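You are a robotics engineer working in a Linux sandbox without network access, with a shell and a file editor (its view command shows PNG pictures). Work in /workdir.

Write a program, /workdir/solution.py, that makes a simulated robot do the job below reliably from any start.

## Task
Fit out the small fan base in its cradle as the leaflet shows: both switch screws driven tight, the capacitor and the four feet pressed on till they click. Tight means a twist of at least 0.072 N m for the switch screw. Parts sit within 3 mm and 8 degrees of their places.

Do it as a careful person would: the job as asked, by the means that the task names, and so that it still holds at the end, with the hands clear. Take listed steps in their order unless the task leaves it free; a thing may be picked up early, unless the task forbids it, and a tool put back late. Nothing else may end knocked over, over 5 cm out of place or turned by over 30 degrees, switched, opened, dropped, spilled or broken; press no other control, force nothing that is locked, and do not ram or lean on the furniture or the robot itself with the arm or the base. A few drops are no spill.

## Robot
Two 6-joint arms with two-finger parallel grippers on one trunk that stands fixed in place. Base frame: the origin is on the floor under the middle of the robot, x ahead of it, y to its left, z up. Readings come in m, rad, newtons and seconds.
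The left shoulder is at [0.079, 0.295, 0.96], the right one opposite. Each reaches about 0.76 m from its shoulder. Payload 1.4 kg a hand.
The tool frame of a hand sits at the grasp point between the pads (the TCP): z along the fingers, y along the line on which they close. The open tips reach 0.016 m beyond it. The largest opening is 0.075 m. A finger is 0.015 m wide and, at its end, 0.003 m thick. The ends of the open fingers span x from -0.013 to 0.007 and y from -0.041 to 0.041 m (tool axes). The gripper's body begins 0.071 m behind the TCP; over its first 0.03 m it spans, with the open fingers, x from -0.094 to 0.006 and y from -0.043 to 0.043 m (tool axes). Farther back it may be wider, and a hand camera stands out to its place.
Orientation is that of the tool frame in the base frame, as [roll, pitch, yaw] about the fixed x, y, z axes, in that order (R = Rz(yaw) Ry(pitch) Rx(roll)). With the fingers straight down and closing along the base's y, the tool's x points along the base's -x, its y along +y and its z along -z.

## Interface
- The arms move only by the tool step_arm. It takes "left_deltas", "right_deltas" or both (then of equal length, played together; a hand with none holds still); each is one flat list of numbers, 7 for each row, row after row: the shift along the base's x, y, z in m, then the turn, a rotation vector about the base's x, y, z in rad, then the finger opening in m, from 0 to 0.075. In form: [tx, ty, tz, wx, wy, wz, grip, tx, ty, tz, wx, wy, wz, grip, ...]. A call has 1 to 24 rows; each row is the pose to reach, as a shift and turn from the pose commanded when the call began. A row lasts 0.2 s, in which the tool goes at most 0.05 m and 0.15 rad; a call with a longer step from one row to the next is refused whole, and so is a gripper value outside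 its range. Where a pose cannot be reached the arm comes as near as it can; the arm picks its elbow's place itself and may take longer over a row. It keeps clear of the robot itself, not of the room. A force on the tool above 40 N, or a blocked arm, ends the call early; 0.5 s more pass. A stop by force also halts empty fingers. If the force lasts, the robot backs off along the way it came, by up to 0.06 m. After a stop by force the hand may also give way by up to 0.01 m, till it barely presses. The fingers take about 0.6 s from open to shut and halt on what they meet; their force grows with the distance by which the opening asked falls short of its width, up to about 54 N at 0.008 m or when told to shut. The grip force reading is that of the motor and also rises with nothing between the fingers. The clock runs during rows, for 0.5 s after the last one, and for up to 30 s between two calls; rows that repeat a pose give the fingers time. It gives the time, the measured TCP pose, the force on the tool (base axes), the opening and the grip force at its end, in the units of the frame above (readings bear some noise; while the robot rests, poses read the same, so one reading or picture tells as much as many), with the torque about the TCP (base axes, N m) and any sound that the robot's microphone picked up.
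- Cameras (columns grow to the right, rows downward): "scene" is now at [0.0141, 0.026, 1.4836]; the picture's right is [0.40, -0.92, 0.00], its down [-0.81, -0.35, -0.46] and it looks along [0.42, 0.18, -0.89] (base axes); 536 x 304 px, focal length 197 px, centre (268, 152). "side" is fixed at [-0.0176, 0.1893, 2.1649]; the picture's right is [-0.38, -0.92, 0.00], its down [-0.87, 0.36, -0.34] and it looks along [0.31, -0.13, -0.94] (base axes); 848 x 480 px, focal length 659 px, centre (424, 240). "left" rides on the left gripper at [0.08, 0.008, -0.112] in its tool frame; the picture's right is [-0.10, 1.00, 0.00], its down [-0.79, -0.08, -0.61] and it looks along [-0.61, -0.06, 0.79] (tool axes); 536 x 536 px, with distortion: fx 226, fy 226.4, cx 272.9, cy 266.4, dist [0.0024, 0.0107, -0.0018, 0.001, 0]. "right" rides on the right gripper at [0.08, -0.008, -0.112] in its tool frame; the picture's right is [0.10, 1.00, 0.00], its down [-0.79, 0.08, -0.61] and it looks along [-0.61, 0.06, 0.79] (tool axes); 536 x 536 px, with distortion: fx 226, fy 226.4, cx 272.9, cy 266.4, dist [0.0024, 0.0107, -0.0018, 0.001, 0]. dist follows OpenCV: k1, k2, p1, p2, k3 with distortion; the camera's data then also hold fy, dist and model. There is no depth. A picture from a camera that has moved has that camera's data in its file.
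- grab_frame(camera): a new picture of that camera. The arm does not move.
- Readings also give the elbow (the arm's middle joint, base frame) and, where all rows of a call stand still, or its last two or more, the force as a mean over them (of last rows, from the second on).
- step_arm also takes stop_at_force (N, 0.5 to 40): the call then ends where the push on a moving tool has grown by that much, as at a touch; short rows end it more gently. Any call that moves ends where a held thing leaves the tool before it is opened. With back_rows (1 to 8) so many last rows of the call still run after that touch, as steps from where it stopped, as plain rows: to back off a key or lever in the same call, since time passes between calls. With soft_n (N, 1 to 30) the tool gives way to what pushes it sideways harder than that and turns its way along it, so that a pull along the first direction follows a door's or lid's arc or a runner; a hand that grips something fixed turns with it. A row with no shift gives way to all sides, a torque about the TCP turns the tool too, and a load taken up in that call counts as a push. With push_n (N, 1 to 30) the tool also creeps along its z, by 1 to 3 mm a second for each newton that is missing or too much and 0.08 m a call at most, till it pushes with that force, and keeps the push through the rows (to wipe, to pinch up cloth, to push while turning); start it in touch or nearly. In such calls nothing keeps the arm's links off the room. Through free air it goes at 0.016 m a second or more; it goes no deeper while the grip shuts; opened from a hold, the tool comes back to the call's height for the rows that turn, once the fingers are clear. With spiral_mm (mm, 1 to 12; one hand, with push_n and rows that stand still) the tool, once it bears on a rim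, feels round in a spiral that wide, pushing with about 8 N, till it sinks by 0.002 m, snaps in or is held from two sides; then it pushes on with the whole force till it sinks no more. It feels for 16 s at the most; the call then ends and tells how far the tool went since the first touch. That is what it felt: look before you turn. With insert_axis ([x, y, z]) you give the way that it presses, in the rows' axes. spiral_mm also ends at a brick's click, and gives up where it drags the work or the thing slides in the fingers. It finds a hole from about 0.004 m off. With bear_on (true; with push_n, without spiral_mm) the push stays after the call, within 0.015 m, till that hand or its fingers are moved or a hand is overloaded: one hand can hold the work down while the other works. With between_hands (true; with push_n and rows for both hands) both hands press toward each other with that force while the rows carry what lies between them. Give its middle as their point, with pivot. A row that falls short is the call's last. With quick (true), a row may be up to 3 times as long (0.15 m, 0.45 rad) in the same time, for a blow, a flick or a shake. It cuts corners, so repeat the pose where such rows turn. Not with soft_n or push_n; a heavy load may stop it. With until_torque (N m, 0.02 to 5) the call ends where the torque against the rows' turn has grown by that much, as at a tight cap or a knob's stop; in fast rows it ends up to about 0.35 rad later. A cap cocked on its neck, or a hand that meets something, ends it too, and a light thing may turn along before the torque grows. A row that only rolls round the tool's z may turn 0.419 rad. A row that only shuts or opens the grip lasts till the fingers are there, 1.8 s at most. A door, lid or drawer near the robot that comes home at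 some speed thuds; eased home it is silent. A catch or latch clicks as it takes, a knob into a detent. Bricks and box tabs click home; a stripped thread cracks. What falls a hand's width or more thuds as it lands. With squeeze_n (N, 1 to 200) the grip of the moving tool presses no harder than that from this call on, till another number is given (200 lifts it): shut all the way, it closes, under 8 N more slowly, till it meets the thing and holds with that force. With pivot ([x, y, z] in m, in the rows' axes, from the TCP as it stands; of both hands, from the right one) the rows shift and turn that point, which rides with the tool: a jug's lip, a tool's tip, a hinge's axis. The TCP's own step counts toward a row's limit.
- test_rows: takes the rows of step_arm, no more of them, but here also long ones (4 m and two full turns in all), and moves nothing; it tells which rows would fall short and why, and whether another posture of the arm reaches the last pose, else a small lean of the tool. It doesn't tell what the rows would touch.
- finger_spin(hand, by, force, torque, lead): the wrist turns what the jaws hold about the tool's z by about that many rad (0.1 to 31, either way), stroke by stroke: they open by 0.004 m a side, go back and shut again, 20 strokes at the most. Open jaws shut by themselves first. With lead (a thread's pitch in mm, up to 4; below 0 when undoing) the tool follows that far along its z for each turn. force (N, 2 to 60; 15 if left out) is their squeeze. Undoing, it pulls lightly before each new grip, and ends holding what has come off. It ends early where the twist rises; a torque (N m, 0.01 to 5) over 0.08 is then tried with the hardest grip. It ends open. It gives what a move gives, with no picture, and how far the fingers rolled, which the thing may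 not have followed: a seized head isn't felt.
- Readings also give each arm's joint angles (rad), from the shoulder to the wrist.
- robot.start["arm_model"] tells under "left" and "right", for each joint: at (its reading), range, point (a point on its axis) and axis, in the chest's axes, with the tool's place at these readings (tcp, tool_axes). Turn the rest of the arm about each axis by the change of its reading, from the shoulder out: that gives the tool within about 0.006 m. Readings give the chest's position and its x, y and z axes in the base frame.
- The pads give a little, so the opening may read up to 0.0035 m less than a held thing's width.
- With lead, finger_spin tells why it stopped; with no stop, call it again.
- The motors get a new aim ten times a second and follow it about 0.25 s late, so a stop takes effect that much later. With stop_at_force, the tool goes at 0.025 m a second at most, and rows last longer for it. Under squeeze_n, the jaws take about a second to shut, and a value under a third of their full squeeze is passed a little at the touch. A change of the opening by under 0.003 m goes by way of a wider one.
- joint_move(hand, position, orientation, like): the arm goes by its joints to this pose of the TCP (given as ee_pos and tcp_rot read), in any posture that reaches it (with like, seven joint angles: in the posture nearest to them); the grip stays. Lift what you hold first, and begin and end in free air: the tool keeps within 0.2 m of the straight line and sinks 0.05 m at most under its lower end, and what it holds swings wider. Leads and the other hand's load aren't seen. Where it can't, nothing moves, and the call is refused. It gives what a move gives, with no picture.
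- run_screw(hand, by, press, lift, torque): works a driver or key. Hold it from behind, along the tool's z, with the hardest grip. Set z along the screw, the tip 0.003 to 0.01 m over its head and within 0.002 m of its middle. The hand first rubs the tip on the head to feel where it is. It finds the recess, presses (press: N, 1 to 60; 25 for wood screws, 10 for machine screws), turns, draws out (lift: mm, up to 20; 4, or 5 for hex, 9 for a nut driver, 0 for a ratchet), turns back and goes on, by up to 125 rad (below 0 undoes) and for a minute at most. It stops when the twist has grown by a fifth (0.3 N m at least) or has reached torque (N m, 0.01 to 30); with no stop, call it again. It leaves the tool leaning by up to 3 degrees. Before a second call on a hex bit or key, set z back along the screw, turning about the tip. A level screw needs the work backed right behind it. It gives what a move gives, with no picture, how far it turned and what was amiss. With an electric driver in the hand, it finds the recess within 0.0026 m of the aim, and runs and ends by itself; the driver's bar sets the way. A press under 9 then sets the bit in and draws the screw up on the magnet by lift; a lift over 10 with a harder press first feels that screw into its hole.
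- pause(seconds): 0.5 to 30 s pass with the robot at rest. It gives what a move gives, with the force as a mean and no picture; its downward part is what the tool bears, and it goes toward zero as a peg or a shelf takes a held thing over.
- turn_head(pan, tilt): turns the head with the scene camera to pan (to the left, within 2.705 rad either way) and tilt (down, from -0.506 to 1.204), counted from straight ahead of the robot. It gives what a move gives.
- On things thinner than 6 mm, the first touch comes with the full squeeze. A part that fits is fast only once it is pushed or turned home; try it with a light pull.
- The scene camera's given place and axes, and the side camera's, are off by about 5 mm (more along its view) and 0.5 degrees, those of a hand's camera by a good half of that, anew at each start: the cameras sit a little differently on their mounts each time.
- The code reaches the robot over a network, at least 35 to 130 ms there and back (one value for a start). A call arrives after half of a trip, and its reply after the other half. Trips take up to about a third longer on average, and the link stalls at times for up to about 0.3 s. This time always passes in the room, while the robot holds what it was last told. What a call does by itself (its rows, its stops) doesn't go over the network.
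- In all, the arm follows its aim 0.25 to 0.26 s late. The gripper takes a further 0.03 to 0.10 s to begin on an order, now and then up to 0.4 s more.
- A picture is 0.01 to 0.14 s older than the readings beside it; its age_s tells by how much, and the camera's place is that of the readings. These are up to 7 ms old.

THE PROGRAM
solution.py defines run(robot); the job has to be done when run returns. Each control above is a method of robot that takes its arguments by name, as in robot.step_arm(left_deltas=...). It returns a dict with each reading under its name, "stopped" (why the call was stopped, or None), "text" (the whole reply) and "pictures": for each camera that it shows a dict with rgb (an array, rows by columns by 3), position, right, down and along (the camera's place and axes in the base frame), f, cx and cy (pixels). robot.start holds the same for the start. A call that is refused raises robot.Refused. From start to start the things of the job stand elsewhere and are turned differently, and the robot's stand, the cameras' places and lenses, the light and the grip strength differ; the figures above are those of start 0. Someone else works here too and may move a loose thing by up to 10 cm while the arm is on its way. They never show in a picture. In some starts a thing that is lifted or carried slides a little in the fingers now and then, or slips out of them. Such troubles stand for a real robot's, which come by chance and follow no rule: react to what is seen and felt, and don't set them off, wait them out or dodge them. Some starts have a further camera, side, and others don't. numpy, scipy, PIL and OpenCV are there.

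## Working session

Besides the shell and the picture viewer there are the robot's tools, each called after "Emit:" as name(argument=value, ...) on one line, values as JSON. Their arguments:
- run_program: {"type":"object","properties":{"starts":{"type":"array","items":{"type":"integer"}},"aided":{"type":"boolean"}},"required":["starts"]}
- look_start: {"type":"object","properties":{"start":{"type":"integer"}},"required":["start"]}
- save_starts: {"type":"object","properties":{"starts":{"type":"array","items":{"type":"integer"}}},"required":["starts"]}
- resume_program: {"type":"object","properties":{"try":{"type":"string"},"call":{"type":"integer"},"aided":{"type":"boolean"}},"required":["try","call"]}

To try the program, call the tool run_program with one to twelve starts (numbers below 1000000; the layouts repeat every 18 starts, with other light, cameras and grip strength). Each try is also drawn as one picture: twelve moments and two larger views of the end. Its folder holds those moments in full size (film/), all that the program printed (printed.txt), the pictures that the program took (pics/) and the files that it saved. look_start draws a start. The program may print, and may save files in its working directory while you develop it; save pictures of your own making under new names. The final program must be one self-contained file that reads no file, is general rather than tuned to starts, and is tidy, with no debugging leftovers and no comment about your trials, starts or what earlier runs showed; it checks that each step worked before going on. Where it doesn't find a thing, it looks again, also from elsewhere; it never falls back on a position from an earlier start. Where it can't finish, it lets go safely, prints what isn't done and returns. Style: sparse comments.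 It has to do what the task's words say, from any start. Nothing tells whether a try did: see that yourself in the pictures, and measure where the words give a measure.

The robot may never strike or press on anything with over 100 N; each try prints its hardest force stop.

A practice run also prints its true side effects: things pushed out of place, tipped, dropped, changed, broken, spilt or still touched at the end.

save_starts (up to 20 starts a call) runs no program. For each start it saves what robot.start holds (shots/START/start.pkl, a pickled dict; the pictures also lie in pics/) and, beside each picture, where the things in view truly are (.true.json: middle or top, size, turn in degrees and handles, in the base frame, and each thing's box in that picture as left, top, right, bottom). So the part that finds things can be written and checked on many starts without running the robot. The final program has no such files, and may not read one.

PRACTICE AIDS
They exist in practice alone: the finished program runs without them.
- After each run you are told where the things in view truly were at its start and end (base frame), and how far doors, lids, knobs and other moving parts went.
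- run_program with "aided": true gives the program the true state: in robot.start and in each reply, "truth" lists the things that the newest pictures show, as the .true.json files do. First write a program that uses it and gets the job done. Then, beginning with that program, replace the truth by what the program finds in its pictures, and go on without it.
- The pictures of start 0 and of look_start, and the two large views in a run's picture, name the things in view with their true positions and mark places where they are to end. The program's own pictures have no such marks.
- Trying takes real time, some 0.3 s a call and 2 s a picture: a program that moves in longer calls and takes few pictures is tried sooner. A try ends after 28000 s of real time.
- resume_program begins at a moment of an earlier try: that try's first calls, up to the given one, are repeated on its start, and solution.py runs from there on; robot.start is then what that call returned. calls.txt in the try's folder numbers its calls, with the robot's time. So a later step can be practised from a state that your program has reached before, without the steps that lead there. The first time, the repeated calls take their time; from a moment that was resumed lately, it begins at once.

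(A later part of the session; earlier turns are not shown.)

```bash
cd /workdir && cat src/find.py
```

```text
# ---------------------------------------------------------------- finding the parts

COMPASS = np.array([[math.cos(a), math.sin(a)] for a in np.arange(16) * math.pi / 8])
FAMILY = {GREY: (GREY, BENCH), RED: (RED,), YELLOW: (YELLOW,), BLUE: (BLUE,), GREEN: (GREEN, MAT), WOOD: (WOOD,)}
BENCH_TOP = np.array([(x, y, 0) for x in np.arange(-0.18, 0.14, 0.008) for y in np.arange(-0.32, 0.32, 0.008)])
USUALLY_AT = {'plate': (0, 0.3, 0), 'driver': (0.1, -0.3, 0)}


def paint(view, mask, shape, T, value=1):
    M = inv(view.T) @ T
    for corners in shape.corners:
        X = apply(M, corners)
        if (X[:, 2] > 0.005).sum() > 2:
            uv = view.pixels(X[X[:, 2] > 0.005])
            cv2.fillConvexPoly(mask, cv2.convexHull(np.round(uv * 8).astype(np.int32)), value, shift=3)
    return mask


def grown(mask, by):
    return cv2.dilate(mask.astype(np.uint8), cv2.getStructuringElement(cv2.MORPH_ELLIPSE, (2 * by + 1,) * 2)) > 0


def sort_colours(bench, view):
    """Gives the view a colour name for each pixel, its shade against the bench, and a mask of what stands out."""
    top = apply(bench.base, BENCH_TOP)
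    top = top[view.inside(view.project(top)) & (apply(inv(view.T), top)[:, 2] > 0.02)]
    L = np.log(view.img + 6)
    hue = np.stack([L[..., 0] - L[..., 1], L[..., 2] - L[..., 1]], -1)
    arm, (x, y) = view.arm, np.round(view.project(top[~view.hidden(top)])).astype(int).T
    bare = hue[y, x][(L[y, x, 1] > 3.8) & (np.linalg.norm(hue[y, x] - arm.tint, axis=1) < arm.tint_doubt)]
    if len(bare) > 60:
        arm.tint, arm.tint_doubt = np.median(bare, 0), 0.1
    tint = arm.tint
    view.colour = np.array([cdist(row - tint, HUES, 'sqeuclidean').argmin(1) for row in hue], np.uint8)
    light, plain = L[::4, ::4, 1], (view.colour[::4, ::4] == BENCH) & (L[::4, ::4, 1] > 3.6)
    weight = plain
    for _ in range(2):
        share = cv2.GaussianBlur(weight.astype(np.float32), (0, 0), 7)
        level = (cv2.GaussianBlur(light * weight, (0, 0), 7) + 5e-3) / (share + 1e-3)
        weight = plain & (abs(light - level) < 0.2)
    view.shade = (L[..., 1] - cv2.resize(level, L.shape[1::-1])).astype(np.float16)
    view.odd = (view.colour != BENCH) | (view.shade < -0.6) | (view.shade > 0.22)


class Blob:
    def __init__(self, view, pixels, unsure):
        reach = pixels @ COMPASS.T
        ends = pixels[reach.argmax(0)]
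        self.reach, self.middle = reach.max(0) + 0.4, pixels.mean(0)
        self.sure = ~unsure[ends[:, 1], ends[:, 0]]
        self.shade = float(np.median(view.shade[pixels[:, 1], pixels[:, 0]]))


def blobs(view, colour, hidden):
    mask = view.odd & np.isin(view.colour, FAMILY[colour]) & ~hidden
    others = view.odd & ~mask & ~hidden & (cv2.erode(view.odd.astype(np.uint8), np.ones((5, 5))) > 0)
    strong = np.isin(view.colour, (RED, YELLOW, BLUE, TEAL, GREEN, WOOD)) & others
    strong = cv2.morphologyEx(strong.astype(np.uint8), cv2.MORPH_OPEN, np.ones((4, 4)))
    if colour == GREY:
        mask &= ~grown(strong & (view.colour != WOOD), 2)
    unsure = grown(hidden, 2) | (grown(strong, 3) if colour == GREY else False) | (grown(others, 2) if colour == WOOD else False)
    unsure[:3], unsure[-3:], unsure[:, :3], unsure[:, -3:] = True, True, True, True
    solid = cv2.morphologyEx(mask.astype(np.uint8), cv2.MORPH_CLOSE, np.ones((3, 3)))
    if colour != GREY:
        solid = cv2.morphologyEx(solid, cv2.MORPH_OPEN, np.ones((3, 3)))
    count, names, stats, _ = cv2.connectedComponentsWithStats(solid)
    for k in np.nonzero(stats[1:, 4] > 14)[0] + 1:
        x, y, w, h = stats[k, :4]
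        yield Blob(view, np.argwhere(names[y:y + h, x:x + w] == k)[:, ::-1] + (x, y), unsure)


def guesses(view, blob, kind, floor):
    """Ways the part could lie to cover the blob, as (misfit, rest, pose), the best first."""
    out = []
    if blob.sure.sum() < 9:
        return out
    for index, rest in enumerate(kind.rests):
        upright = abs(rest[2, 2]) > 0.99
        yaws = np.arange(0, 2 * math.pi / (len(kind.turns) if upright else 1) - 1e-6, math.pi / 12)
        turned_ = np.array([flat(0, 0, floor, a) @ rest for a in yaws])
        pts = kind.blob @ turned_[:, :3, :3].transpose(0, 2, 1) + turned_[:, None, :3, 3]
        level = (pts[0, :, 2].max() + pts[0, :, 2].min()) / 2
        middle, weight = np.tile(blob.middle, (len(yaws), 1)), blob.sure + 0.02
        solver = np.linalg.pinv(COMPASS * weight[:, None]) * weight
        for turn in range(3):
            at = view.on_level(middle, level) * (1, 1, 0)
            uv = view.project((pts + at[:, None]).reshape(-1, 3)).reshape(len(yaws), -1, 2)
            reach = (uv @ COMPASS.T).max(1)
            step = (blob.reach - reach) @ solver.T
            left = blob.reach - reach - step @ COMPASS.T
            left -= np.clip(np.average(left, 1, weight), -0.5, 0.5 if kind.colour == GREY else 1.2)[:, None]
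            size = (reach[:, :8] + reach[:, 8:]).mean(1)
            misfit = np.sqrt(np.mean(np.where(blob.sure, left, np.maximum(left, 0)) ** 2, 1) * 16 / blob.sure.sum()) / (size + 10)
            middle = middle + step
            if misfit.min() > 0.2:
                break
        at = view.on_level(middle, level) * (1, 1, 0)
        dips = np.nonzero((misfit <= np.roll(misfit, 1)) & (misfit <= np.roll(misfit, -1)) & (misfit < 0.085))[0]
        out += [(misfit[k], index, shifted(turned_[k], at[k])) for k in dips]
    return sorted(out, key=lambda g: g[0] + 0.012 * (g[1] > 0))


def lying(kind, T, slack=0.004, spin=0.2):
    """The stiffness of a pose on the bench, for fit_edges."""
    R = np.kron(np.eye(2), T[:3, :3])
    height, lean = kind.give
    stiff = R.T @ np.diag(1 / np.square([slack, slack, height * MM, lean, lean, spin])) @ R
    stiff[5, 5] += 1e6 * kind.round
    return stiff


class Sighting(Thing):
    def __init__(self, name, rest, fit, score, view):
        super().__init__(name, fit.T, rest)
        self.share, self.score, self.view, self.middle = fit.share, score, view, self.at
        self.weight = 1 / np.linalg.norm(self.middle - view.T[:3, 3]) ** 2

    def matches(self, other, within):
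        return (self.name, self.rest) == (other.name, other.rest) and math.dist(self.middle, other.middle) < within


def sightings(view, names, hidden, where, floor=TABLE):
    """The parts of these names that the picture may show at places which pass the test where."""
    out = []
    for colour in {KINDS[name].colour for name in names}:
        for blob in blobs(view, colour, hidden):
            if view.rays(blob.middle)[0, 2] > -0.15 or not where(view.on_level(blob.middle, floor + 0.012)[0]):
                continue
            options = [(misfit + 0.012 * (rest > 0), name, rest, T) for name in names
                       if KINDS[name].colour == colour and KINDS[name].off_shade(blob.shade) < 0.35
                       for misfit, rest, T in guesses(view, blob, KINDS[name], floor)[:3]]
            options.sort(key=lambda o: o[0])
            for misfit, name, rest, T in options[:4]:
                if misfit < options[0][0] + 0.03:
                    kind = KINDS[name]
                    reaches = (8, 6, 4, 3, 2, 1.5) if kind.shape.ball[3] > 0.04 else (3, 2, 1.5, 1.5)
                    fit = fit_edges(kind.shape, T, [view], lying(kind, T), reaches)
                    score = fit.share - 7 * misfit - kind.off_shade(blob.shade) - 0.015 * (~blob.sure).sum()
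                    out.append(Sighting(name, rest, fit, score, view))
                    out[-1].dbg = (fit.share, misfit, blob.shade, blob.sure.sum())
    return out


def plate_sightings(view, base, hidden):
    """The plate is too large to show as a whole blob: its outline is slid over the picture as seen from above."""
    kind, step, size = KINDS['plate'], 0.004, (140, 270)
    pts = apply(base, np.indices((*size, 1)).reshape(3, -1).T * step + (-0.3, -0.54, 0.013))
    X = apply(inv(view.T), pts)
    uv = view.pixels(X)
    ok = view.inside(uv) & (X[:, 2] > 0.02) & (np.linalg.norm(X, axis=1) < 0.6)
    x, y = np.round(uv[ok]).astype(int).T
    field = np.zeros(len(pts), np.float32)
    field[ok] = np.where((view.colour[y, x] == GREY) & (view.shade[y, x] < -0.1), 1, -1) * ~hidden[y, x]
    if (field > 0).sum() < 800:
        return []
    cells, best = (np.indices((69, 69, 1)).reshape(3, -1).T - (34, 34, 0)) * step, (1.15, None)
    for yaw in np.radians(np.arange(0, 180, 6)):
        d = kind.shape.depth(cells @ rot(EZ * yaw) + EZ * 0.001)
        inner, ring = d < 0, (d > 0.002) & (d < 0.014)
        match = cv2.filter2D(field.reshape(size), -1, (inner / inner.sum() - ring / ring.sum()).reshape(69, 69), borderType=cv2.BORDER_CONSTANT)
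        if match.max() > best[0]:
            best = match.max(), flat(*(pts[match.argmax()] - EZ * 0.003), yaw_of(base) + yaw)
    if best[1] is None:
        return []
    fit = fit_edges(kind.shape, best[1], [view], lying(kind, best[1]), (8, 6, 5, 4, 3, 2, 1.5, 1.5))
    return [Sighting('plate', 0, fit, fit.share * best[0] / 1.7, view)]


def agree(seen, wanted):
    """Sort sightings into things, the best attested first. wanted: how many there are of each name."""
    wanted, found = dict(wanted), []
    seen = [s for s in seen if s.score > 0.2]
    while True:
        best = (0.0, None)
        for seed in seen:
            if wanted.get(seed.name, 0) > 0:
                near, votes = 0.006 + 0.1 * KINDS[seed.name].shape.ball[3], {}
                for s in seen:
                    if s.matches(seed, near):
                        votes[s.view] = max(votes.get(s.view, 0), (s.score - 0.2) ** 2 * s.weight * (0.75 if s.rest else 1))
                merit = sum(votes.values()) + (seed.score - 0.2) ** 2 * seed.weight
                best = (merit, seed) if merit > best[0] else best
        merit, seed = best
        if seed is None:
            return found
        seed.merit = merit
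        found.append(seed)
        wanted[seed.name] -= 1
        back, shape = inv(seed.T), KINDS[seed.name].shape
        seen = [s for s in seen if shape.depth(apply(back, [s.at]))[0] > 0.006 or {s.name, seed.name} == {'driver', 'tool block'}]


class Clutter:
    """The space taken by whatever else stands on the bench, carved out of the pictures."""
    STEP, LOW, CELLS = 0.005, np.array([-0.32, -0.56, 0.003]), (104, 200, 20)

    def __init__(self, base, views, things):
        self.back = inv(base)
        cells = (*self.CELLS[:2], 10)
        pts = apply(base, np.indices(cells).reshape(3, -1).T * self.STEP + self.LOW)
        empty, filled, low = np.zeros(len(pts), bool), np.zeros(len(pts), int), np.arange(len(pts))
        for view, known in views:
            X = apply(inv(view.T), pts[low])
            uv = view.pixels(X)
            ok = view.inside(uv) & (X[:, 2] > 0.02) & (np.linalg.norm(X, axis=1) < 0.5)
            x, y = np.round(uv[ok]).astype(int).T
            odd = cv2.morphologyEx((view.odd & (view.colour != MAT)).astype(np.uint8), cv2.MORPH_OPEN, np.ones((3, 3))) > 0
            empty[low[ok]] |= ~grown(odd | known, 2)[y, x]
            filled[low[ok]] += (odd & ~known)[y, x]
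            low = low[~empty[low]]
        solid = ndimage.binary_opening(((filled > 1) & ~empty).reshape(cells), np.ones((2, 2, 1)))
        floor = pts[::cells[2]]
        taken = solid.any(2)
        for plate in (t for t in things if t.name == 'plate'):
            taken |= (plate.shape.depth(apply(inv(plate.T), floor) * (1, 1, 0)) < 0.01).reshape(taken.shape)
        self.floor = ndimage.distance_transform_edt(~taken).astype(np.float32) * self.STEP
        # among the parts of the job, what is left over is shadow or lies flat
        own = ConvexHull(np.vstack([apply(base, CRADLE.hull)] + [apply(t.T, t.shape.hull) for t in things])[:, :2]).equations
        solid[((floor[:, :2] @ own[:, :2].T + own[:, 2]).max(1) < 0.02).reshape(taken.shape)] = False
        solid = np.pad(solid, ((0, 0), (0, 0), (0, self.CELLS[2] - cells[2])))
        solid[0, 0, 0] = True
        self.field = ndimage.distance_transform_edt(~solid).astype(np.float32) * self.STEP - 0.002

    def distance(self, pts):
        cell = (apply(self.back, pts) - self.LOW) / self.STEP
        return ndimage.map_coordinates(self.field, cell.T, order=1, mode='nearest') + np.maximum(cell[:, 2] - self.CELLS[2], 0) * self.STEP

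    def bare(self, pts):
        """How far round the points the bench top is bare."""
        return ndimage.map_coordinates(self.floor, ((apply(self.back, pts) - self.LOW) / self.STEP).T[:2], order=1, mode='nearest')


def screened(bench, view, wide=False, but=()):
    """The pixels in which the robot, the fixtures or the known things may stand."""
    if not hasattr(view, 'odd'):
        sort_colours(bench, view)
    hands, rest, leaflet = np.zeros((3,) + view.odd.shape, np.uint8)
    paint(view, hands, hand_shape(round(view.gap / MM)), view.tool)
    paint(view, hands, hand_shape(round(view.beside[1] / MM)), view.beside[0])
    for shape, T in bench.solids():
        if shape not in but:
            paint(view, leaflet if shape is LEAFLET else rest, shape, T)
    leaflet = grown(leaflet, 2) & ~np.isin(view.colour, (YELLOW, WOOD, BENCH))
    return grown(hands, 4) | leaflet | (grown(rest, 3) if wide else grown(rest & view.odd, 1))


def floor_sightings(bench, view, name):
    """What has fallen into the base stands out against its teal floor."""
    inner, blank = copy.copy(view), np.zeros((2,) + view.odd.shape, np.uint8)
    inner.odd, inner.shade = view.colour != TEAL, np.full(view.odd.shape, KINDS[name].shade)
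    inner.colour = np.select([~inner.odd, (view.colour == MAT) & (KINDS[name].colour == GREY)], [BENCH, GREY], view.colour.astype(int))
    hidden = screened(bench, inner, but=(BASE, CRADLE)) | grown(paint(view, blank[0], HOLES, bench.base), 1)
    hidden |= paint(view, blank[1], INSIDE, bench.base) == 0
    return sightings(inner, [name], hidden, lambda p: beyond_wall(apply(inv(bench.base), p)) < 0, TABLE + FLOOR * MM)


def study(bench, view, names):
    def on_bench(p):
        x, y, _ = apply(inv(bench.base), p)
        return -0.35 < x < 0.3 and -0.55 < y < 0.45 and np.linalg.norm(p - view.T[:3, 3]) < 0.55

    bench.dress(view)
    view.hiders += [(BASE, bench.base, 0), (CRADLE, bench.base, 0)]
    hidden, small = screened(bench, view), [name for name in names if name != 'plate']
    seen = sightings(view, small, hidden, on_bench)
    seen += plate_sightings(view, bench.base, hidden) if 'plate' in names else []
    seen += floor_sightings(bench, view, small[0]) if bench.things and small else []
    vars(view).pop('img', None)
    return seen


def glance(bench, target, distance, **how):
    """A picture of the point by the nearer free hand."""
    for arm in sorted(bench.arms, key=lambda a: np.linalg.norm(target - a.root)):
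        if arm.load is None:
            bench.park(bench.other(arm))
            view = bench.look_at(arm, target, distance, **how)
            if view is not None:
                return view
    return None


def search(bench, wanted, views, near=None):
    """Find the wanted things: in the pictures at hand, by a closer look at what is in doubt, and by looking round."""
    seen = [s for view in views for s in study(bench, view, list(wanted))]
    spots = [(-0.16, y, 0) for y in (0, -0.25, 0.25)] + [(0.115, y, 0) for y in (0.05, -0.05, 0.15, -0.15, -0.3)] + [(0, 0.3, 0), (0, -0.3, 0)]
    spots, checked = list(apply(bench.base, spots)), []
    if near is not None:
        spots = [np.r_[near[:2] + 0.09 * d, TABLE] for d in [np.zeros(2), *COMPASS[2::4]]] + spots
    for _ in range(28):
        found = [s for s in agree(seen, wanted) if s.merit > 0.15]
        missing = [name for name in wanted if sum(s.name == name for s in found) < wanted[name] and 'block' not in name]
        if not bench.things and any(s.name == 'driver' and s.merit > 3 for s in found):
            bench.sighted, bench.ceiling = [(s.shape, s.T) for s in found], TABLE + 0.045
        looks = [sum(math.dist(s.at, p) < 0.02 for p in checked) for s in found]
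        doubtful = [(s, n) for s, n in zip(found, looks) if n < (s.merit < 12 and s.rest > 0) + (s.merit < 5 or s.rest > 0) and 'block' not in s.name]
        say('search', [(s.name, s.rest, round(float(s.merit), 1)) for s in found if s.merit < 9 or s.rest], 'missing', missing)
        if doubtful:
            s, n = doubtful[0]
            checked.append(s.at)
            view = glance(bench, s.at, 0.13 + 1.6 * s.shape.ball[3], show=s.skin, spin=1.1 if n else None)
        elif missing and spots:
            k = min(range(len(spots)), key=lambda k: np.linalg.norm(spots[k] - apply(bench.base, USUALLY_AT[missing[0]]))) \
                if missing[0] in USUALLY_AT and near is None else 0
            spot = spots.pop(k)
            spot = spot + EZ * (FLOOR * MM * (beyond_wall(apply(inv(bench.base), spot)) < 0) + 0.005)
            view = glance(bench, spot, 0.32 if 'plate' in missing else 0.22, show=spot + np.c_[COMPASS * 0.02, np.zeros(16)])
        else:
            break
        if view is not None:
            views.append(view)
            new = study(bench, view, list(wanted))
            if doubtful and not view.hidden(s.at[None])[0] and not any(o.matches(s, 0.008 + 0.1 * s.shape.ball[3]) and o.score > 0.3 for o in new):
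                for o in seen:
                    o.weight *= 0.01 if o.matches(s, 0.015) else 1
            seen += new
    return agree(seen, wanted)


def recover(bench, thing, near, views=()):
    """Find a thing again that is not where it was."""
    thing.T = None
    found = search(bench, {thing.name: 1}, list(views), near)
    if not found or found[0].merit < 0.15:
        raise Missing('the %s is not to be found' % thing.name)
    thing.T, thing.rest = found[0].T, found[0].rest


def survey(bench):
    """Calibrate both arms on the base, and find every part."""
    views = []
    for arm in bench.arms:
        arm.anchor()
        bench.park(arm)
    bench.find_base()
    for arm in bench.arms:
        own = []
        for spin, tilt, grip in ((0, 0.2, OPEN), (1.3, 0.2, 0.05), (-1.3, 0.2, 0.03), (0, 0.7, OPEN)):
            arm.grip = grip
            own.append(bench.look_at(arm, apply(bench.base, (0, 0, 0.06)), 0.24, spin=spin, tilt=tilt))
        arm.grip = 0.02
        spots = [(-0.16, 0.22, 0.24), (-0.17, 0, 0.24), (0.12, 0.06, 0.24), (0.02, 0.28, 0.32), (0.12, -0.12, 0.24)] if arm.side > 0 else \
            [(-0.17, -0.12, 0.24), (-0.14, -0.32, 0.24), (0.11, -0.3, 0.28), (0.1, -0.14, 0.24)]
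        own += [bench.look_at(arm, apply(bench.base, (x, y, 0)), distance) for x, y, distance in spots]
        own = [view for view in own if view is not None]
        arm.measure_mount(own)
        for view in own:
            vars(view).pop('img', None)
        views += own
        bench.park(arm)
    for _ in range(3):
        bench.rig.improve()
    bench.learning = False
    for s in search(bench, {name: NUMBER.get(name, 1) for name in KINDS}, views):
        bench.things.append(Thing(s.name, s.T, s.rest))
    bench.clutter = Clutter(bench.base, [(view, screened(bench, view, True)) for view in views], bench.things)
    bench.sighted, bench.ceiling, bench.front = [], TABLE, min(apply(inv(bench.base), t.at)[0] for t in bench.things)
```

```bash
cd /workdir && cat src/parts.py src/hand.py src/kinds.py src/devlog.py
```

```text
# ---------------------------------------------------------------- the things of the job

TABLE = 0.74
FLOOR, BOSS, POST, RIM = 39.0, 53.35, 76.75, 80.0
POSTS = [(x, y) for x in (56, -56) for y in (81, -81)]


def base_shape():
    s = Shape(3.0, np.array([-0.8, 1, 1]))
    outer, inner = rect(150, 200, 24.6), rect(144.6, 194.6, 21.9)
    s.prism(outer, 36, RIM, edges='t', solid=False).prism(inner, FLOOR, RIM, edges='t', solid=False, inward=True)
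    s.rows = [r for r in s.rows if r[0] < 0.06 or abs(r[1]) > 0.01]
    for k in range(len(outer)):
        s.prism(np.array([inner[k - 1], outer[k - 1], outer[k], inner[k]]), 36, RIM, edges='')
    s.step = 2.0
    for at in POSTS:
        s.prism(disc(14, at), FLOOR, POST, edges='t').mark(disc(6.3, at, 12), POST)
    for y in (-1, 1):
        s.prism(rect(14, 23.1, 3.3, (-34, y * 56.4)), FLOOR, BOSS, edges='t').mark(disc(4.85, (-34, y * 61), 12), BOSS)
    for y in (-33, -11, 11, 33):
        s.mark(rect(20.35, 16.3, 0, (-34, y)), FLOOR)
    return s.mark(disc(23.35, (44, 0), 24), FLOOR).done()


def beyond_wall(pts):
    """How far outside the base's wall the points lie, seen from above."""
    corner = abs(pts[..., :2]) - (0.0504, 0.0754)
    return np.linalg.norm(corner.clip(0), axis=-1) + corner.max(-1).clip(None, 0) - 0.0233


def holes(s, d, y, z):
    return s.mark(disc(d, (0, y), 12), z).mark(disc(d, (0, -y), 12), z)


def key_shape():
    s = Shape(1.5).prism(rect(20.2, 16.2), 1.5, 12.5, edges='bs').prism(rect(23, 19), 12.5, 14.5)
    return s.prism(rect(13.7, 11.7), 14.5, 26).done()


def switch_shape():
    s = Shape(2).prism(rect(27.3, 91.5), 0.2, 15.6).prism(rect(18.2, 138, 3), 0, 3, edges='tB')
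    return holes(holes(s, 5.85, 61, 3), 4.55, 50.5, 3).prism(rect(1.5, 72), 15.6, 22, edges='').done()


def weight_shape():
    return holes(Shape(2).prism(rect(34, 44, 4.2), 0, 18), 5.65, 12, 18).done()


def terminal_shape():
    s = holes(Shape(1.5).prism(rect(15.9, 32, 2.2), 0, 13.8), 4.65, 8, 13.8)
    for at in [(x, y) for x in (-4, 4) for y in (-13, 0, 13)]:
        s.mark(disc(3.55, at, 8), 14.8)
    return s.done()


def grommet_shape():
    s = Shape(1.5).prism(rect(3.3, 13.8), 4, 14.6, edges='ts')
    for x in (-4.15, 4.15):
        s.prism(rect(5, 22, 0, (x, 0)), 0, 14.6)
    s.rows = [r for r in s.rows if abs(r[0]) > 0.00166 or abs(r[1]) > 0.00689]
    return s.done()


def capacitor_shape():
    s = holes(Shape(2).prism(rect(18, 64, 3.9), 0, 4), 4.6, 27, 4)
    can = disc(24, n=24)
    for side in (-1, 1):
        T = pose(rot(EX * side * math.pi / 2), (0, 0, 14.5))
        s.prism(can, 0, 20, T=T, edges='S').prism(can, 20, 21, disc(22, n=24), T=T, edges='tB')
        for y in (13.5, 16):
            first = len(s.rows)
            s.prism(disc(24.1, n=24), y - 1, y, T=T, edges='t', solid=False)
            for r in s.rows[first:]:
                r[6:9] = r[9:12]
    return s.done()


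def turned(step, profile, n=24, smooth=(0, 0)):
    """A round thing from (height, diameter) pairs; between the smooth heights its rings do not show."""
    s, ring = Shape(step), disc(2, n=n)
    for (z0, d0), (z1, d1) in zip(profile, profile[1:]):
        if z1 > z0:
            s.prism(ring * d0 / 2, z0, z1, ring * d1 / 2, edges='S')
    line = np.array([(profile[0][0], 0), *profile, (profile[-1][0], 0)]) * (1, 0.5)
    slopes = [unit(d) for d in np.diff(line, axis=0)]
    for (z, r), below, above in zip(line[1:], slopes, slopes[1:]):
        if below[1] * above[0] > below[0] * above[1] and not smooth[0] < z < smooth[1]:
            for a, b in zip(ring, np.roll(ring, -1, 0)):
                n1, n2 = (np.r_[unit(a + b) * d[0], -d[1]] for d in (above, below))
                s.edge(np.r_[a * r, z], np.r_[b * r, z], n1, n2, True)
    return s.done()


def plate_shape():
    s = Shape(4).prism(rect(143.2, 193.1, 21), 0, 3.2, edges='TB')
    s.step = 2
    for at in POSTS:
        s.mark(disc(7.5, at, 12), 3.2)
    return s.prism(rect(14, 48), 3.2, 12.4).done()


def cradle_shape():
    s = Shape().prism(rect(186, 238), 0, 8, edges='').prism(rect(140, 190, 20), 8, FLOOR, edges='')
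    for k in (-1, 1):
        s.prism(rect(50, 10, 0, (0, k * 107.5)), 8, 54, edges='')
        for y in (-58, 58):
            s.prism(rect(10, 34, 0, (k * 82.5, y)), 8, 54, edges='')
    for x, y, apart, top in ((18, -47, 27, 48), (6, 8, 8, 49), (18, 55, 12, 52), (-34, 0, 50.5, 62)):
        for k in (-1, 1):
            s.prism(rect(4, 4, 0, (x, y + k * apart)), FLOOR, top, edges='')
    return s.done()


BASE, CRADLE = base_shape(), cradle_shape()
INSIDE = Shape().prism(rect(140, 190, 20), FLOOR, FLOOR + 20, edges='').done()
HOLES = Shape().prism(rect(21, 83, 0, (-34, 0)), FLOOR - 1, FLOOR, edges='').prism(disc(24, (44, 0)), FLOOR - 1, FLOOR, edges='').done()
DRIVER = turned(2, [(0, 1.2), (4, 5), (60, 5), (60, 13), (68, 18.5), (75, 19.5), (75, 23.4), (127.5, 23.4), (131.6, 15)], 16, (62, 140))
TOOL_BLOCK = Shape(2).prism(rect(60, 60), 0, 46).mark(disc(7, n=10), 46).done()
PARTS_BLOCK = Shape(4).prism(rect(80, 135), 0, 20).done()
FOOT = turned(1.5, [(0, 6), (11.5, 6), (11.5, 20), (21, 20), (24, 16.5)]).mark(disc(16.7, n=24), 24).done()
SCREW = turned(1, [(0, 5), (12, 5), (12, 9), (14.3, 9), (16, 7)], 16)


# ---------------------------------------------------------------- the hand

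DOWN = np.diag([-1.0, 1, -1])
# height along the tool, front and back edge of the pad, thickness
FINGER = np.array([[-70, 10, -94, 24], [-53, 9.3, -91, 21], [-46, 8.7, -69, 19], [-36, 7.7, -54.7, 15.9], [-6, 4.8, -23.5, 7],
                   [11, 6.3, -10.2, 3.4], [16, 5.75, -4.3, 2.5]])
PAD = np.array([[-36, 7.7, -41.9, 15.9], [-6, 4.8, -22.5, 7], *FINGER[-2:]])

CAMERA = Shape().prism(rect(36, 36), -28, 10, edges='').prism(rect(20, 90, 0, (0, 45)), -20, 45, edges='').done()
FOREARM = Shape().prism(disc(100, n=8), -50, 350, edges='').done()


def finger_cut(level, y):
    z, front, back, thick = level
    cut = np.array([[front, 0], [front, thick], [back, min(thick, 4 if z > -40 else 13)], [back, 0]])
    return (cut + (0, abs(y)))[::1 if y > 0 else -1] * (1, 1 if y > 0 else -1)


def finger_outline(gap):
    s = Shape(1.5, -np.ones(3))
    for y in (-gap / 2 - 0.3, gap / 2 + 0.3):
        for a, b in zip(PAD, PAD[1:]):
            s.prism(finger_cut(a, y), a[0], b[0], finger_cut(b, y), edges='ST' if b[0] == 16 else 'S')
    return s.done()


@functools.lru_cache(None)
def hand_shape(gap):
    s = Shape(1.5).prism(rect(104, 100, 0, (-43, 0)), -210, -68, edges='')
    for y in (-gap / 2 - 1e-3, gap / 2 + 1e-3):
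        for a, b in zip(FINGER, FINGER[1:]):
            s.prism(finger_cut(a, y), a[0], b[0], finger_cut(b, y), edges='')
    return s.done()


@functools.lru_cache(None)
def hand_balls(gap, side):
    """The hand as balls (x, y, z, radius) in the tool frame."""
    out = []
    for i, z in enumerate(np.r_[16:-14:-3, -14:-46:-4, -46:-54:-1.75, -60]):
        cut = finger_cut([z] + [np.interp(z, FINGER[:, 0], FINGER[:, k]) for k in (1, 2, 3)], gap / 2 + 1e-3)
        cut = [*cut[:3], cut[3], cut[1:3].mean(0)] if i % 3 == 0 else cut[2:] if -53 < z < -46 else cut[:3]
        out += [(x, k * y, z, 0) for x, y in cut for k in (-1, 1)]
    out += [(x, y, -80, 10) for x in (-84, -58, -30, -2) for y in np.linspace(-1, 1, 5) * max(33, gap / 2 + 15)]
    out += [(-44, 0, -120, 36), (-44, 0, -160, 42), (-44, 0, -200, 45), (86, 8 * side, -120, 18)]
    out += [(x, x / 10 * side, -103 - x / 5, 8) for x in (15, 30, 45, 60)]
    return np.array(out, float) * MM


def pad_overlap(xz):
    """How far the points lie inside the pad's outline."""
    x, z = xz.T
    return np.min([16 - z, np.interp(z, PAD[:, 0], PAD[:, 1]) - x, (x - np.interp(z, PAD[:, 0], PAD[:, 2])) * 0.8, z + 14], 0)


# ---------------------------------------------------------------- how the parts look, lie and can be held

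BENCH, MAT, GREY, RED, YELLOW, BLUE, GREEN, WOOD, TEAL = range(9)
# log(red / green) and log(blue / green) of each colour, less those of the bench top
HUES = np.array([[0, 0], [-0.3, 0.09], [-0.085, 0.17], [0.6, 0.2], [0.08, -0.6], [-0.4, 0.65], [-0.45, -0.22], [0.18, -0.1], [-0.8, 0.32]])


class Kind:
    """holds: (middle, closing axis, width, half the size of the faces held, cost). turns: how many turns about z leave it the same."""

    def __init__(self, shape, colour, shade, turns, holds=(), depths=(), tips=()):
        self.shape, self.colour, self.shade, self.holds, self.depths = shape, colour, shade, holds, depths
        self.turns = np.array([flat(0, 0, 0, 2 * math.pi * k / turns) for k in range(turns)])
        self.round, self.mass, self.ease, self.steepest = turns > 4, 0.0, 1.4, 1.0
        self.middle = (shape.hull.max(0) + shape.hull.min(0)) / 2
        self.rests = [self.resting(rot(np.radians(tip))) for tip in ((0, 0, 0), *tips)]
        self.blob, self.give = shape.hull[ConvexHull(shape.hull).vertices], np.array([1.0, 0.015])

    def off_shade(self, shade):
        return max(0, abs(shade - self.shade) - 0.22) if self.colour == GREY else 0

    def resting(self, R):
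        at = R @ self.middle
        return pose(R, (-at[0], -at[1], -(self.shape.hull @ R[2]).min()))

    def grips(self):
        """The tool's poses in the part's frame, with the width held and a cost."""
        found, grid = [], np.array([(u, v) for u in np.linspace(-1, 1, 9) for v in np.linspace(-1, 1, 9)])
        for point, axis, width, size, cost in self.holds:
            balls, hand = hand_balls(round(width + 2), 0), hand_shape(round(width + 2))
            up = EZ if axis[2] == 0 else EY
            along = np.cross(axis, up)
            face = grid * size @ np.array([along, up])
            for angle in np.radians(np.arange(0, 360, 6)):
                z = rot(axis * angle) @ -up
                R = np.c_[np.cross(axis, z), axis, z]
                for aside, depth in ((a, d) for a in (-3, 0.7, 4) for d in self.depths):
                    at = np.array([aside - max(depth, 0) / 3, 0, 16 - depth])
                    inside = pad_overlap((face @ R + at)[:, ::2])
                    G = pose(R, (np.array(point) - R @ at) * MM)
                    if inside.max() > 1.9 and (self.shape.depth(apply(G, balls[:, :3])) - balls[:, 3]).min() > 0.0005 \
                            and hand.depth(apply(inv(G), self.shape.skin)).min() > 0:
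                        offset = np.average(face @ along, weights=inside.clip(0))
                        found.append((G, width * MM, cost + 2.5 * max(0, 1 - inside.max() / 5.5) ** 2 + (offset / 6) ** 2))
        return [np.array(column) for column in zip(*found)]


def flat_holds(point, width, size):
    return [(point, EZ * k, width, size, 1) for k in (-1, 1)]


SIDES = [(90, 0, 0), (0, 90, 0), (180, 0, 0)]
KEY = key_shape()
KEY_HOLDS = [((0, 0, 20.2), EY, 11.7, (6.8, 5.7), 0), ((0, 0, 20.2), EX, 13.7, (5.8, 5.7), 0),
             ((0, 0, 7), EY, 16.2, (10, 5.5), 1), ((0, 0, 7), EX, 20.2, (8, 5.5), 1)]
KEY_TIPS = [(83, 0, 0), (105, 0, 0), (0, 83, 0), (0, 109, 0), (180, 0, 0)]
KINDS = {name + ' key': Kind(KEY, colour, 0, 2, KEY_HOLDS, (-3, -1, 1, 3), KEY_TIPS)
         for name, colour in (('red', RED), ('white', GREY), ('yellow', YELLOW), ('blue', BLUE))}
KINDS.update({
    'switch': Kind(switch_shape(), GREY, -0.7, 2, [((0, y, 8), EX, 27.3, (9, 7.6), abs(y) / 40) for y in (0, -18, 18, -35, 35)]
                   + flat_holds((8, 0, 7.8), 15.6, (5, 15)), (-2, 1, 4), [(0, 90, 0), (0, 155, 0)]),
    'screw': Kind(SCREW, GREY, -0.15, 24, [((0, 0, 13.2), EY, 9, (0, 1.1), 0)], (1, 2, 3.5, 5), [(0, 80, 0), (0, 180, 0)]),
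    'capacitor': Kind(capacitor_shape(), GREY, 0.1, 2, [((0, 0, 14.5), EX, 24, (15, 0), 0), ((0, 0, 16), EY, 42, (7, 8), 0)],
                      (-2, 1, 4, 6), [(0, 102, 0)]),
    'terminal': Kind(terminal_shape(), GREEN, 0, 2, [((0, 0, 7), EY, 32, (5.7, 6.8), 0), ((0, 0, 7), EX, 15.9, (13.8, 6.8), 0)]
                     + flat_holds((0, 0, 7.4), 14.8, (5, 13)), (-3, 0, 3), SIDES),
    'weight': Kind(weight_shape(), GREY, -0.6, 2, [((0, 0, 9), EY, 44, (12.8, 9), 0), ((0, 0, 9), EX, 34, (17.8, 9), 0)]
                   + flat_holds((0, 0, 9), 18, (17, 22)), (-5, -2, 2), SIDES[:2]),
    'grommet': Kind(grommet_shape(), GREY, -1.1, 2, [((0, 0, 7.3), EX, 13.3, (11, 7.3), 0), ((0, 0, 7.3), EY, 22, (6.6, 7.3), 0)]
                    + flat_holds((0, 0, 7.3), 14.6, (6.6, 11)), (-4, -2, 0, 3), SIDES),
    'plate': Kind(plate_shape(), GREY, -0.7, 2, [((0, 0, 7.8), EX, 14, (24, 4.6), 0), ((0, 0, 7.8), EY, 48, (7, 4.6), 0.3)], (-2, -0.5, 1, 2.5)),
    'foot': Kind(FOOT, GREY, -0.2, 24, [((0, 0, 16.2), EY, 20, (0, 4.7), 0)], (-2, -0.5, 1, 2.5, 6), [(0, 58.7, 0), (0, 90, 0), (0, 180, 0)]),
    'driver': Kind(DRIVER, YELLOW, 0, 24, [((0, 0, z), EY, 23, (0, 12), 0) for z in (115, 95)], (12,), [(0, 96, 0)]),
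    'parts block': Kind(PARTS_BLOCK, WOOD, 0, 2),
    'tool block': Kind(TOOL_BLOCK, WOOD, 0, 4),
})
KINDS['driver'].blob, KINDS['driver'].give = DRIVER.hull[DRIVER.hull[:, 2] > 0.059], np.array([1.0, 0.04])
KINDS['driver'].rests[0][2, 3] = 0.006
KINDS['plate'].rests[0][2, 3], KINDS['plate'].give = 0.010, np.array([4.0, 0.08])
NUMBER = {'screw': 2, 'foot': 4}
KINDS['screw'].steepest = 0.8
KINDS['screw'].ease, KINDS['foot'].ease, KINDS['plate'].ease = 0.9, 1.1, 1.1


import pickle, time, traceback, os, base64, zlib
np.set_printoptions(precision=1, suppress=True, linewidth=200)
SPY = None
class Enough(BaseException): pass
CAP = 1e9
class Spy:
    def __init__(s, robot):
        global SPY
        SPY = s
        s._r = robot; s.start = robot.start; s.Refused = robot.Refused; s.calls = []; s.n = 0; s.t = 0; s.truth = None; s.log = open('log.txt', 'w'); s.pics = 0
    def __getattr__(s, k):
        f = getattr(s._r, k)
        def g(**kw):
            s.n += 1
            if s.t > CAP: raise Enough()
            o = f(**kw); s.t = o.get('t', s.t)
            if o.get('truth') is not None: s.truth = o['truth']
            s.pics += k == 'grab_frame'
            if o.get('stopped') or extra(o.get('text', '')) and k != 'grab_frame': say('  !!', k, extra(o['text'])[:300])
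            s.calls.append((k, kw, {a: ({c: {x: y for x, y in p.items() if x != 'rgb'} for c, p in b.items()} if a == 'pictures' else b) for a, b in o.items()}))
            return o
        return g
def extra(text):
    return ' | '.join(l for l in text.split('\n') if l and not l.startswith(('left', 'right', 'chest', 'head', 't:', 'stops so far')))
def draw(v, shape, T, size=300):
    uv = v.project(apply(T, shape.hull)); lo, hi = uv.min(0), uv.max(0); c = (lo + hi) / 2; r = min(max(hi - lo) / 2 * 1.25 + 14, 270); k = size / (2 * r)
    M = np.array([[k, 0, k * (0.5 - c[0] + r) - 0.5], [0, k, k * (0.5 - c[1] + r) - 0.5]])
    im = cv2.warpAffine(v.rgb, M, (size, size), flags=cv2.INTER_CUBIC).astype(np.float32)
    im = (255 * np.clip(im / max(np.percentile(im, 99.5), 1), 0, 1) ** 0.8).astype(np.uint8)[..., ::-1].copy()
    idx = v.visible(shape, T)
    if len(idx):
        for p in v.project(apply(T, shape.P[idx])) @ M[:, :2].T + M[:, 2]:
            cv2.circle(im, (int(p[0] * 16), int(p[1] * 16)), 12, (255, 0, 255), -1, cv2.LINE_AA, 4)
    return im[::-1, ::-1].copy()
def say(*words, pic=None):
    line = '%d %.0fs ' % (SPY.n, SPY.t) + ' '.join(np.array2string(w, precision=2 if abs(w).max() <= 1 else 1) if isinstance(w, np.ndarray) and w.size else str(w) for w in words)
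    print(line, file=SPY.log, flush=True)
    for i, p in enumerate([] if pic is None else pic if isinstance(pic, list) else [pic]):
        im = draw(*p); cv2.putText(im, '%d %s' % (SPY.n, words[0]), (3, 14), 0, 0.5, (0, 0, 255), 1)
        cv2.imwrite('dbg_%04d_%d.jpg' % (SPY.n, i), im)
def freeze(bench):
    arms = [{k: v for k, v in a.__dict__.items() if k not in ('robot', 'chain', 'load')} | {'chain': a.chain.__dict__, 'load': bench.things.index(a.load) if a.load else None} for a in bench.arms]
    things = [{k: v for k, v in t.__dict__.items() if k not in ('kind', 'shape')} for t in bench.things]
    rest = {k: v for k, v in bench.__dict__.items() if k not in ('robot', 'arms', 'things', 'rig', 'clutter')}
    sight = [(bench.arms.index(s[0]),) + s[1:] for s in bench.rig.sightings]
    return dict(arms=arms, things=things, rest=rest, sight=sight, base=bench.rig.base, clutter=(bench.clutter.back, np.packbits(bench.clutter.field < 0)), floor=np.packbits(bench.clutter.floor == 0), n=SPY.n if SPY else 0, done=[s.done for s in SEATS])
def thaw(robot, d):
    W = Bench.__new__(Bench); W.__dict__.update(d['rest']); W.robot = robot; W.things = []; W.arms = []
    for t in d['things']:
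        th = Thing(t['name'], None, 0); th.__dict__.update(t); W.things.append(th)
    for a in d['arms']:
        A = Arm.__new__(Arm); A.__dict__.update(a); A.dbg = []; A.robot = robot; A.chain = Chain.__new__(Chain); A.chain.__dict__.update(a['chain'])
        A.load = None if a['load'] is None else W.things[a['load']]; W.arms.append(A)
    W.rig = Rig(W.arms, d['base']); W.rig.sightings = [(W.arms[s[0]],) + s[1:] for s in d['sight']]
    W.clutter = Clutter.__new__(Clutter); W.clutter.back = d['clutter'][0]
    solid = np.unpackbits(d['clutter'][1])[:np.prod(Clutter.CELLS)].reshape(Clutter.CELLS) > 0
    W.clutter.field = ndimage.distance_transform_edt(~solid).astype(np.float32) * Clutter.STEP - 0.002
    fl = np.unpackbits(d['floor'])[:104 * 200].reshape(104, 200) > 0 if 'floor' in d else solid.any(2)
    W.clutter.floor = ndimage.distance_transform_edt(~fl).astype(np.float32) * Clutter.STEP
    for a in W.arms: a.__dict__.setdefault('tint_doubt', 0.4)
    W.__dict__.setdefault('sighted', [])
    for s, d in zip(SEATS, d.get('done', [])): s.done = d
    return W
def checkpoint(bench, tag):
    pickle.dump(freeze(bench), open('state_%s.pkl' % tag, 'wb')); say('CHECKPOINT', tag)
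def resumed(robot):
    d = pickle.loads(zlib.decompress(base64.b64decode(STATE))); robot.n = d['n']
    return thaw(robot, d)
def finish(robot):
    import resource
    print('calls', robot.n, 'pics', robot.pics, 't', robot.t, 'cpu', round(time.process_time()), 'MB', resource.getrusage(0).ru_maxrss // 1024)
    pickle.dump(dict(calls=robot.calls, start=robot.start), open('log.pkl', 'wb'))
def trouble():
    say('EXC', traceback.format_exc()[-700:] if not isinstance(sys.exc_info()[1], Trouble) else sys.exc_info()[1])
def tru(name, near=None):
    L = [t for t in SPY.truth or [] if name in t['name'] and 'centre' in t and (name != 'screw' or 'driver' not in t['name'])]
    if near is not None: L = sorted(L, key=lambda t: np.linalg.norm(t['centre'] - near))[:1]
    return [(t['centre'], t['yaw'], t['tilt']) for t in L]
def tru_in(bench, thing, goal):
    """true centre of the thing less the model's centre in the seat, corrected by the true base"""
    L = tru(thing.name if 'key' not in thing.name else thing.name.split()[0], apply(goal, thing.kind.middle))
    if not L: return ''
    return 'TRUE %s tilt %s' % (np.round((np.array(L[0][0]) - apply(goal, thing.kind.middle)) * 1e3).astype(int).tolist(), L[0][2])
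import sys
START = int(os.getcwd().split('start')[-1]) if 'start' in os.getcwd() else 0
SHORT={'ballast weight':'weight','cord grommet':'grommet','piano switch':'switch','push-in foot':'foot','run capacitor':'capacitor','switch screw':'screw','terminal block':'terminal','vented base plate':'plate','yellow cross screwdriver':'driver'}
def patch(W):
    """compare the survey with the truth, and mend it"""
    seen=[]
    for L in [SPY.start.get('truth')]+[c[2].get('truth') for c in SPY.calls]:
        for t in L or []:
            if 'centre' in t and not any(o['name']==t['name'] and np.linalg.norm(np.subtract(o['centre'],t['centre']))<0.004 for o in seen): seen.append(t)
    b=[t for t in seen if t['name']=='small fan base']
    if not b: return say('no base in truth')
    b=b[0];M=W.base@inv(flat(b['centre'][0],b['centre'][1],TABLE,yaw_of(W.base)+wrap(math.radians(b['yaw']+90)-yaw_of(W.base),math.pi)))
    good=[t for t in W.things if 'block' in t.name]
    for t in seen:
        n=SHORT.get(t['name'],t['name'].replace('piano ',''))
        if n not in KINDS or 'block' in n: continue
        c=apply(M,t['centre']);k=KINDS[n];r=int(np.argmin([abs(np.degrees(np.arccos(R[2,2]))-t['tilt']) for R in k.rests]))
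        m=[x for x in W.things if x.name==n and np.linalg.norm((x.at-c)[:2])<0.008 and x.rest==r and (k.round or abs(wrap(yaw_of(x.T)-math.radians(t['yaw']+90)-yaw_of(M),math.pi))<0.2)]
        if m: good.append(m[0])
        else:
            say('PATCH',n,apply(inv(W.base),c)*1e3,t['yaw'],t['tilt'],'had',[(apply(inv(W.base),x.at)*1e3,x.rest) for x in W.things if x.name==n])
            T=flat(c[0],c[1],TABLE,math.radians(t['yaw']+90)+yaw_of(M))@k.rests[r]
            if n=='plate': T[2,3]=t['centre'][2]-0.0062
            good.append(Thing(n,T,r))
    W.things=good
def steps(W,todo):
    for k in todo:
        t0=time.time()
        try:
            if k=='D':
                D=Driving(W);D.MOST=4;D.run(SEATS[5:7])
            elif k=='F':
                D=Driving(W);D.run(SEATS[5:7])
            elif k=='G':
                D=Driving(W);D.run(SEATS[5:6])
            elif k=='B': bring_feet_round(W)
            elif k=='R':
                D=Driving(W);D.fetch(SEATS[5:7]);D.put_back()
            else: fit_part(W,SEATS[k])
        except Exception:
            trouble()
            for a in W.arms:
                if a.load:
                    t=a.load;a.load=None;t.T=None;t.fitted=True;W.park(a);a.fingers(OPEN)
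            if not isinstance(k,str): SEATS[k].done=True
        say('STEP',k,'real %.0f s'%(time.time()-t0));checkpoint(W,str(k))
```

```bash
cd /workdir && cat tmp/st.py tmp/ed.py build.sh tmp/sm.sh; cat tmp/dry.py; grep -n "" runs/030_start76/log.txt | sed -n '/CHECKPOINT 4/,$p' | cut -c1-200 | head -30
```

```text
import sys,glob,os
__name__='x'
for f in 'kin shape see parts hand kinds arm world find plan handle screw job devlog'.split():
    if os.path.exists(f'/workdir/src/{f}.py'): exec(open(f'/workdir/src/{f}.py').read())
def state(run,tag):
    return thaw(None,pickle.load(open(glob.glob(f'/workdir/runs/{run}/state_{tag}.pkl')[0],'rb')))
def log(run): return pickle.load(open(glob.glob(f'/workdir/runs/{run}/log.pkl')[0],'rb'))
def sub(f,a,b,n=1):
    f='/workdir/src/'+f+'.py' if '/' not in f else f
    s=open(f).read();assert s.count(a)>=1,(f,a);open(f,'w').write(s.replace(a,b) if n==0 else s.replace(a,b,n))
def redef(f,start,end,new):
    """replace from the text start up to (not including) the text end"""
    f='/workdir/src/'+f+'.py';s=open(f).read();i=s.index(start);j=s.index(end,i+1) if end else len(s);open(f,'w').write(s[:i]+new+s[j:])
#!/bin/bash
cd /workdir; cat src/{kin,shape,see,parts,hand,kinds,arm,world}.py $(ls src/{find,plan,handle,screw,job}.py 2>/dev/null) "$@" > solution.py; python -c "import ast;ast.parse(open('solution.py').read())"
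#!/bin/bash
for d in runs/$1_start*; do echo "== ${d#*start} (L$(( ${d#*start} % 18 )))"; grep -E "PATCH|move |IN |EXC|Error|STEP|DROPPED|BLOCK|badly|longer|not arr|SLID|TIGHT|!!.*(orce|lock|thud|crack)|no base" $d/log.txt | sed -E 's/ None 0.0 ?//; s/ real .*//; s/attempt //; s/cost //' | awk '{printf "%s %s", $1, ""; $1="";$2=""; printf "%s; ", substr($0,3,70)} END {print ""}'; done
# dry run on a true bench with a perfect kinematic robot and blind cameras
exec(open('/workdir/tmp/st.py').read())
import time
class Dry:
    Refused=KeyError
    def __init__(s): s.n=0;s.t=0;s.truth=None;s.log=sys.stdout
def load(st):
    W=thaw(None,pickle.load(open(f'/workdir/tmp/tb{st}.pkl','rb')));W.learning=False
    for a in W.arms: a.fix=np.eye(4);a.clicks=0;a.play=np.zeros(6)
    for s in SEATS: s.done=False
    return W
SPY=Dry();cv2.imwrite=lambda *a:0
def note(a,q): a.q=np.array(q);a.sent=a.chain.fk(a.q);a.reply={'stopped':None,'text':'',a.name+'_ft_torque':[0,0,0]};SPY.n+=1
def follow(a,path,grip=None,**k): note(a,path[-1]);a.gap=a.gap if a.load else a.grip;return True
def settle(a,goal,w,offset=0,tries=0): note(a,a.solve(shifted(goal(),EZ*(np.ravel(offset*np.ones(6))[2]*0.002)))[0]);return 0
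def dip(a,d,f=0,at=None): note(a,a.solve(shifted(a.tool(),-EZ*d*(not FEEL[0] or d>0.0035)))[0]);a.clicks+=f>15
FEEL=[0];_feel=Fitting.feel
def feel(s): FEEL[0]=1;_feel(s);FEEL[0]=0
Fitting.feel=feel
def shake(a,path,*k): note(a,path[-1])
def fingers(a,g): a.grip=g;a.gap=g if g else WIDTH[0]
WIDTH=[0.022];Arm.follow,Arm.settle,Arm.dip,Arm.shake,Arm.fingers=follow,settle,dip,shake,fingers
PIC=pickle.load(open('/workdir/runs/017_start50/log.pkl','rb'))['start']['pictures']
class Cam:
    def grab_frame(s,camera): return {'pictures':{camera:dict(PIC[camera],rgb=np.full((536,536,3),128,np.uint8))}}
_take=take
def take(b,m,t): WIDTH[0]=m.width-0.0015;r=_take(b,m,t);WIDTH[0]=0.022;return r
_confirm=confirm
def confirm(b,v,t): return None if _confirm(b,v,t) is None else True
def recover(b,t,n,v=()): pass
_gauge=gauge
def gauge(v): _gauge(v);return True
_sits=sits
BAD=[int(os.environ.get('BAD',0))]
def sits(v,t): _sits(v,t);BAD[0]-=1;return BAD[0]<0
_sight=Driving.sight
Driving.sight=lambda s,*a:(_sight(s,*a),True)[1]
if __name__=='x' and len(sys.argv)>2:
    W=load(int(sys.argv[1]));W.robot=Cam();checkpoint=lambda *a:0
    steps(W,eval(sys.argv[2]))
91:342 508s CHECKPOINT 4
92:342 508s move screw left cost 1.6 tilt 0 None 0.0 
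93:342 508s move screw left cost 1.6 tilt 18 None 0.0 
94:342 508s move screw left cost 1.6 tilt 0 None 0.0 
95:343 532s not arrived [-126.2 -290.7  156.9  136.2  -42.9   -5.6]
96:344 533s move screw left cost 1.7 tilt 18 None 0.0 
97:344 533s move screw left cost 2.2 tilt 18 None 0.0 
98:344 533s move screw left cost 3.7 tilt 42 None 0.0 
99:344 533s move screw left cost 3.7 tilt 18 None 0.0 
100:344 533s move screw left cost 3.8 tilt 24 None 0.0 
101:344 533s move screw left cost 4.8 tilt 0 None 0.0 
102:344 533s move screw right cost 4.9 tilt 42 None 0.0 
103:345 568s move screw left cost 5.0 tilt 42 None 0.0 
104:345 568s move screw right cost 5.1 tilt 42 None 0.0 
105:345 568s EXC the screw does not go in
106:345 568s STEP 5 real 126 s
107:345 568s CHECKPOINT 5
108:345 568s EXC m(costs[i][k] for k, i in enumerate(p)) + 0.01 * costs[p[0]][0])
109:  File "solution.py", line 2310, in <lambda>
110:    order = min(itertools.permutations(range(len(loose))), key=lambda p: sum(costs[i][k] for k, i in enumerate(p)) + 0.01 * costs[p[0]][0])
111:                                                                         ~~~^^^^^^^^^^^^^^^^^^^^^^^^^^^^^^^^^^^^^^
112:  File "solution.py", line 2310, in <genexpr>
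113:    order = min(itertools.permutations(range(len(loose))), key=lambda p: sum(costs[i][k] for k, i in enumerate(p)) + 0.01 * costs[p[0]][0])
114:                                                                             ~~~~~~~~^^^
115:IndexError: index 1 is out of bounds for axis 0 with size 1
116:
117:345 568s STEP 6 real 2 s
118:345 568s CHECKPOINT 6
```

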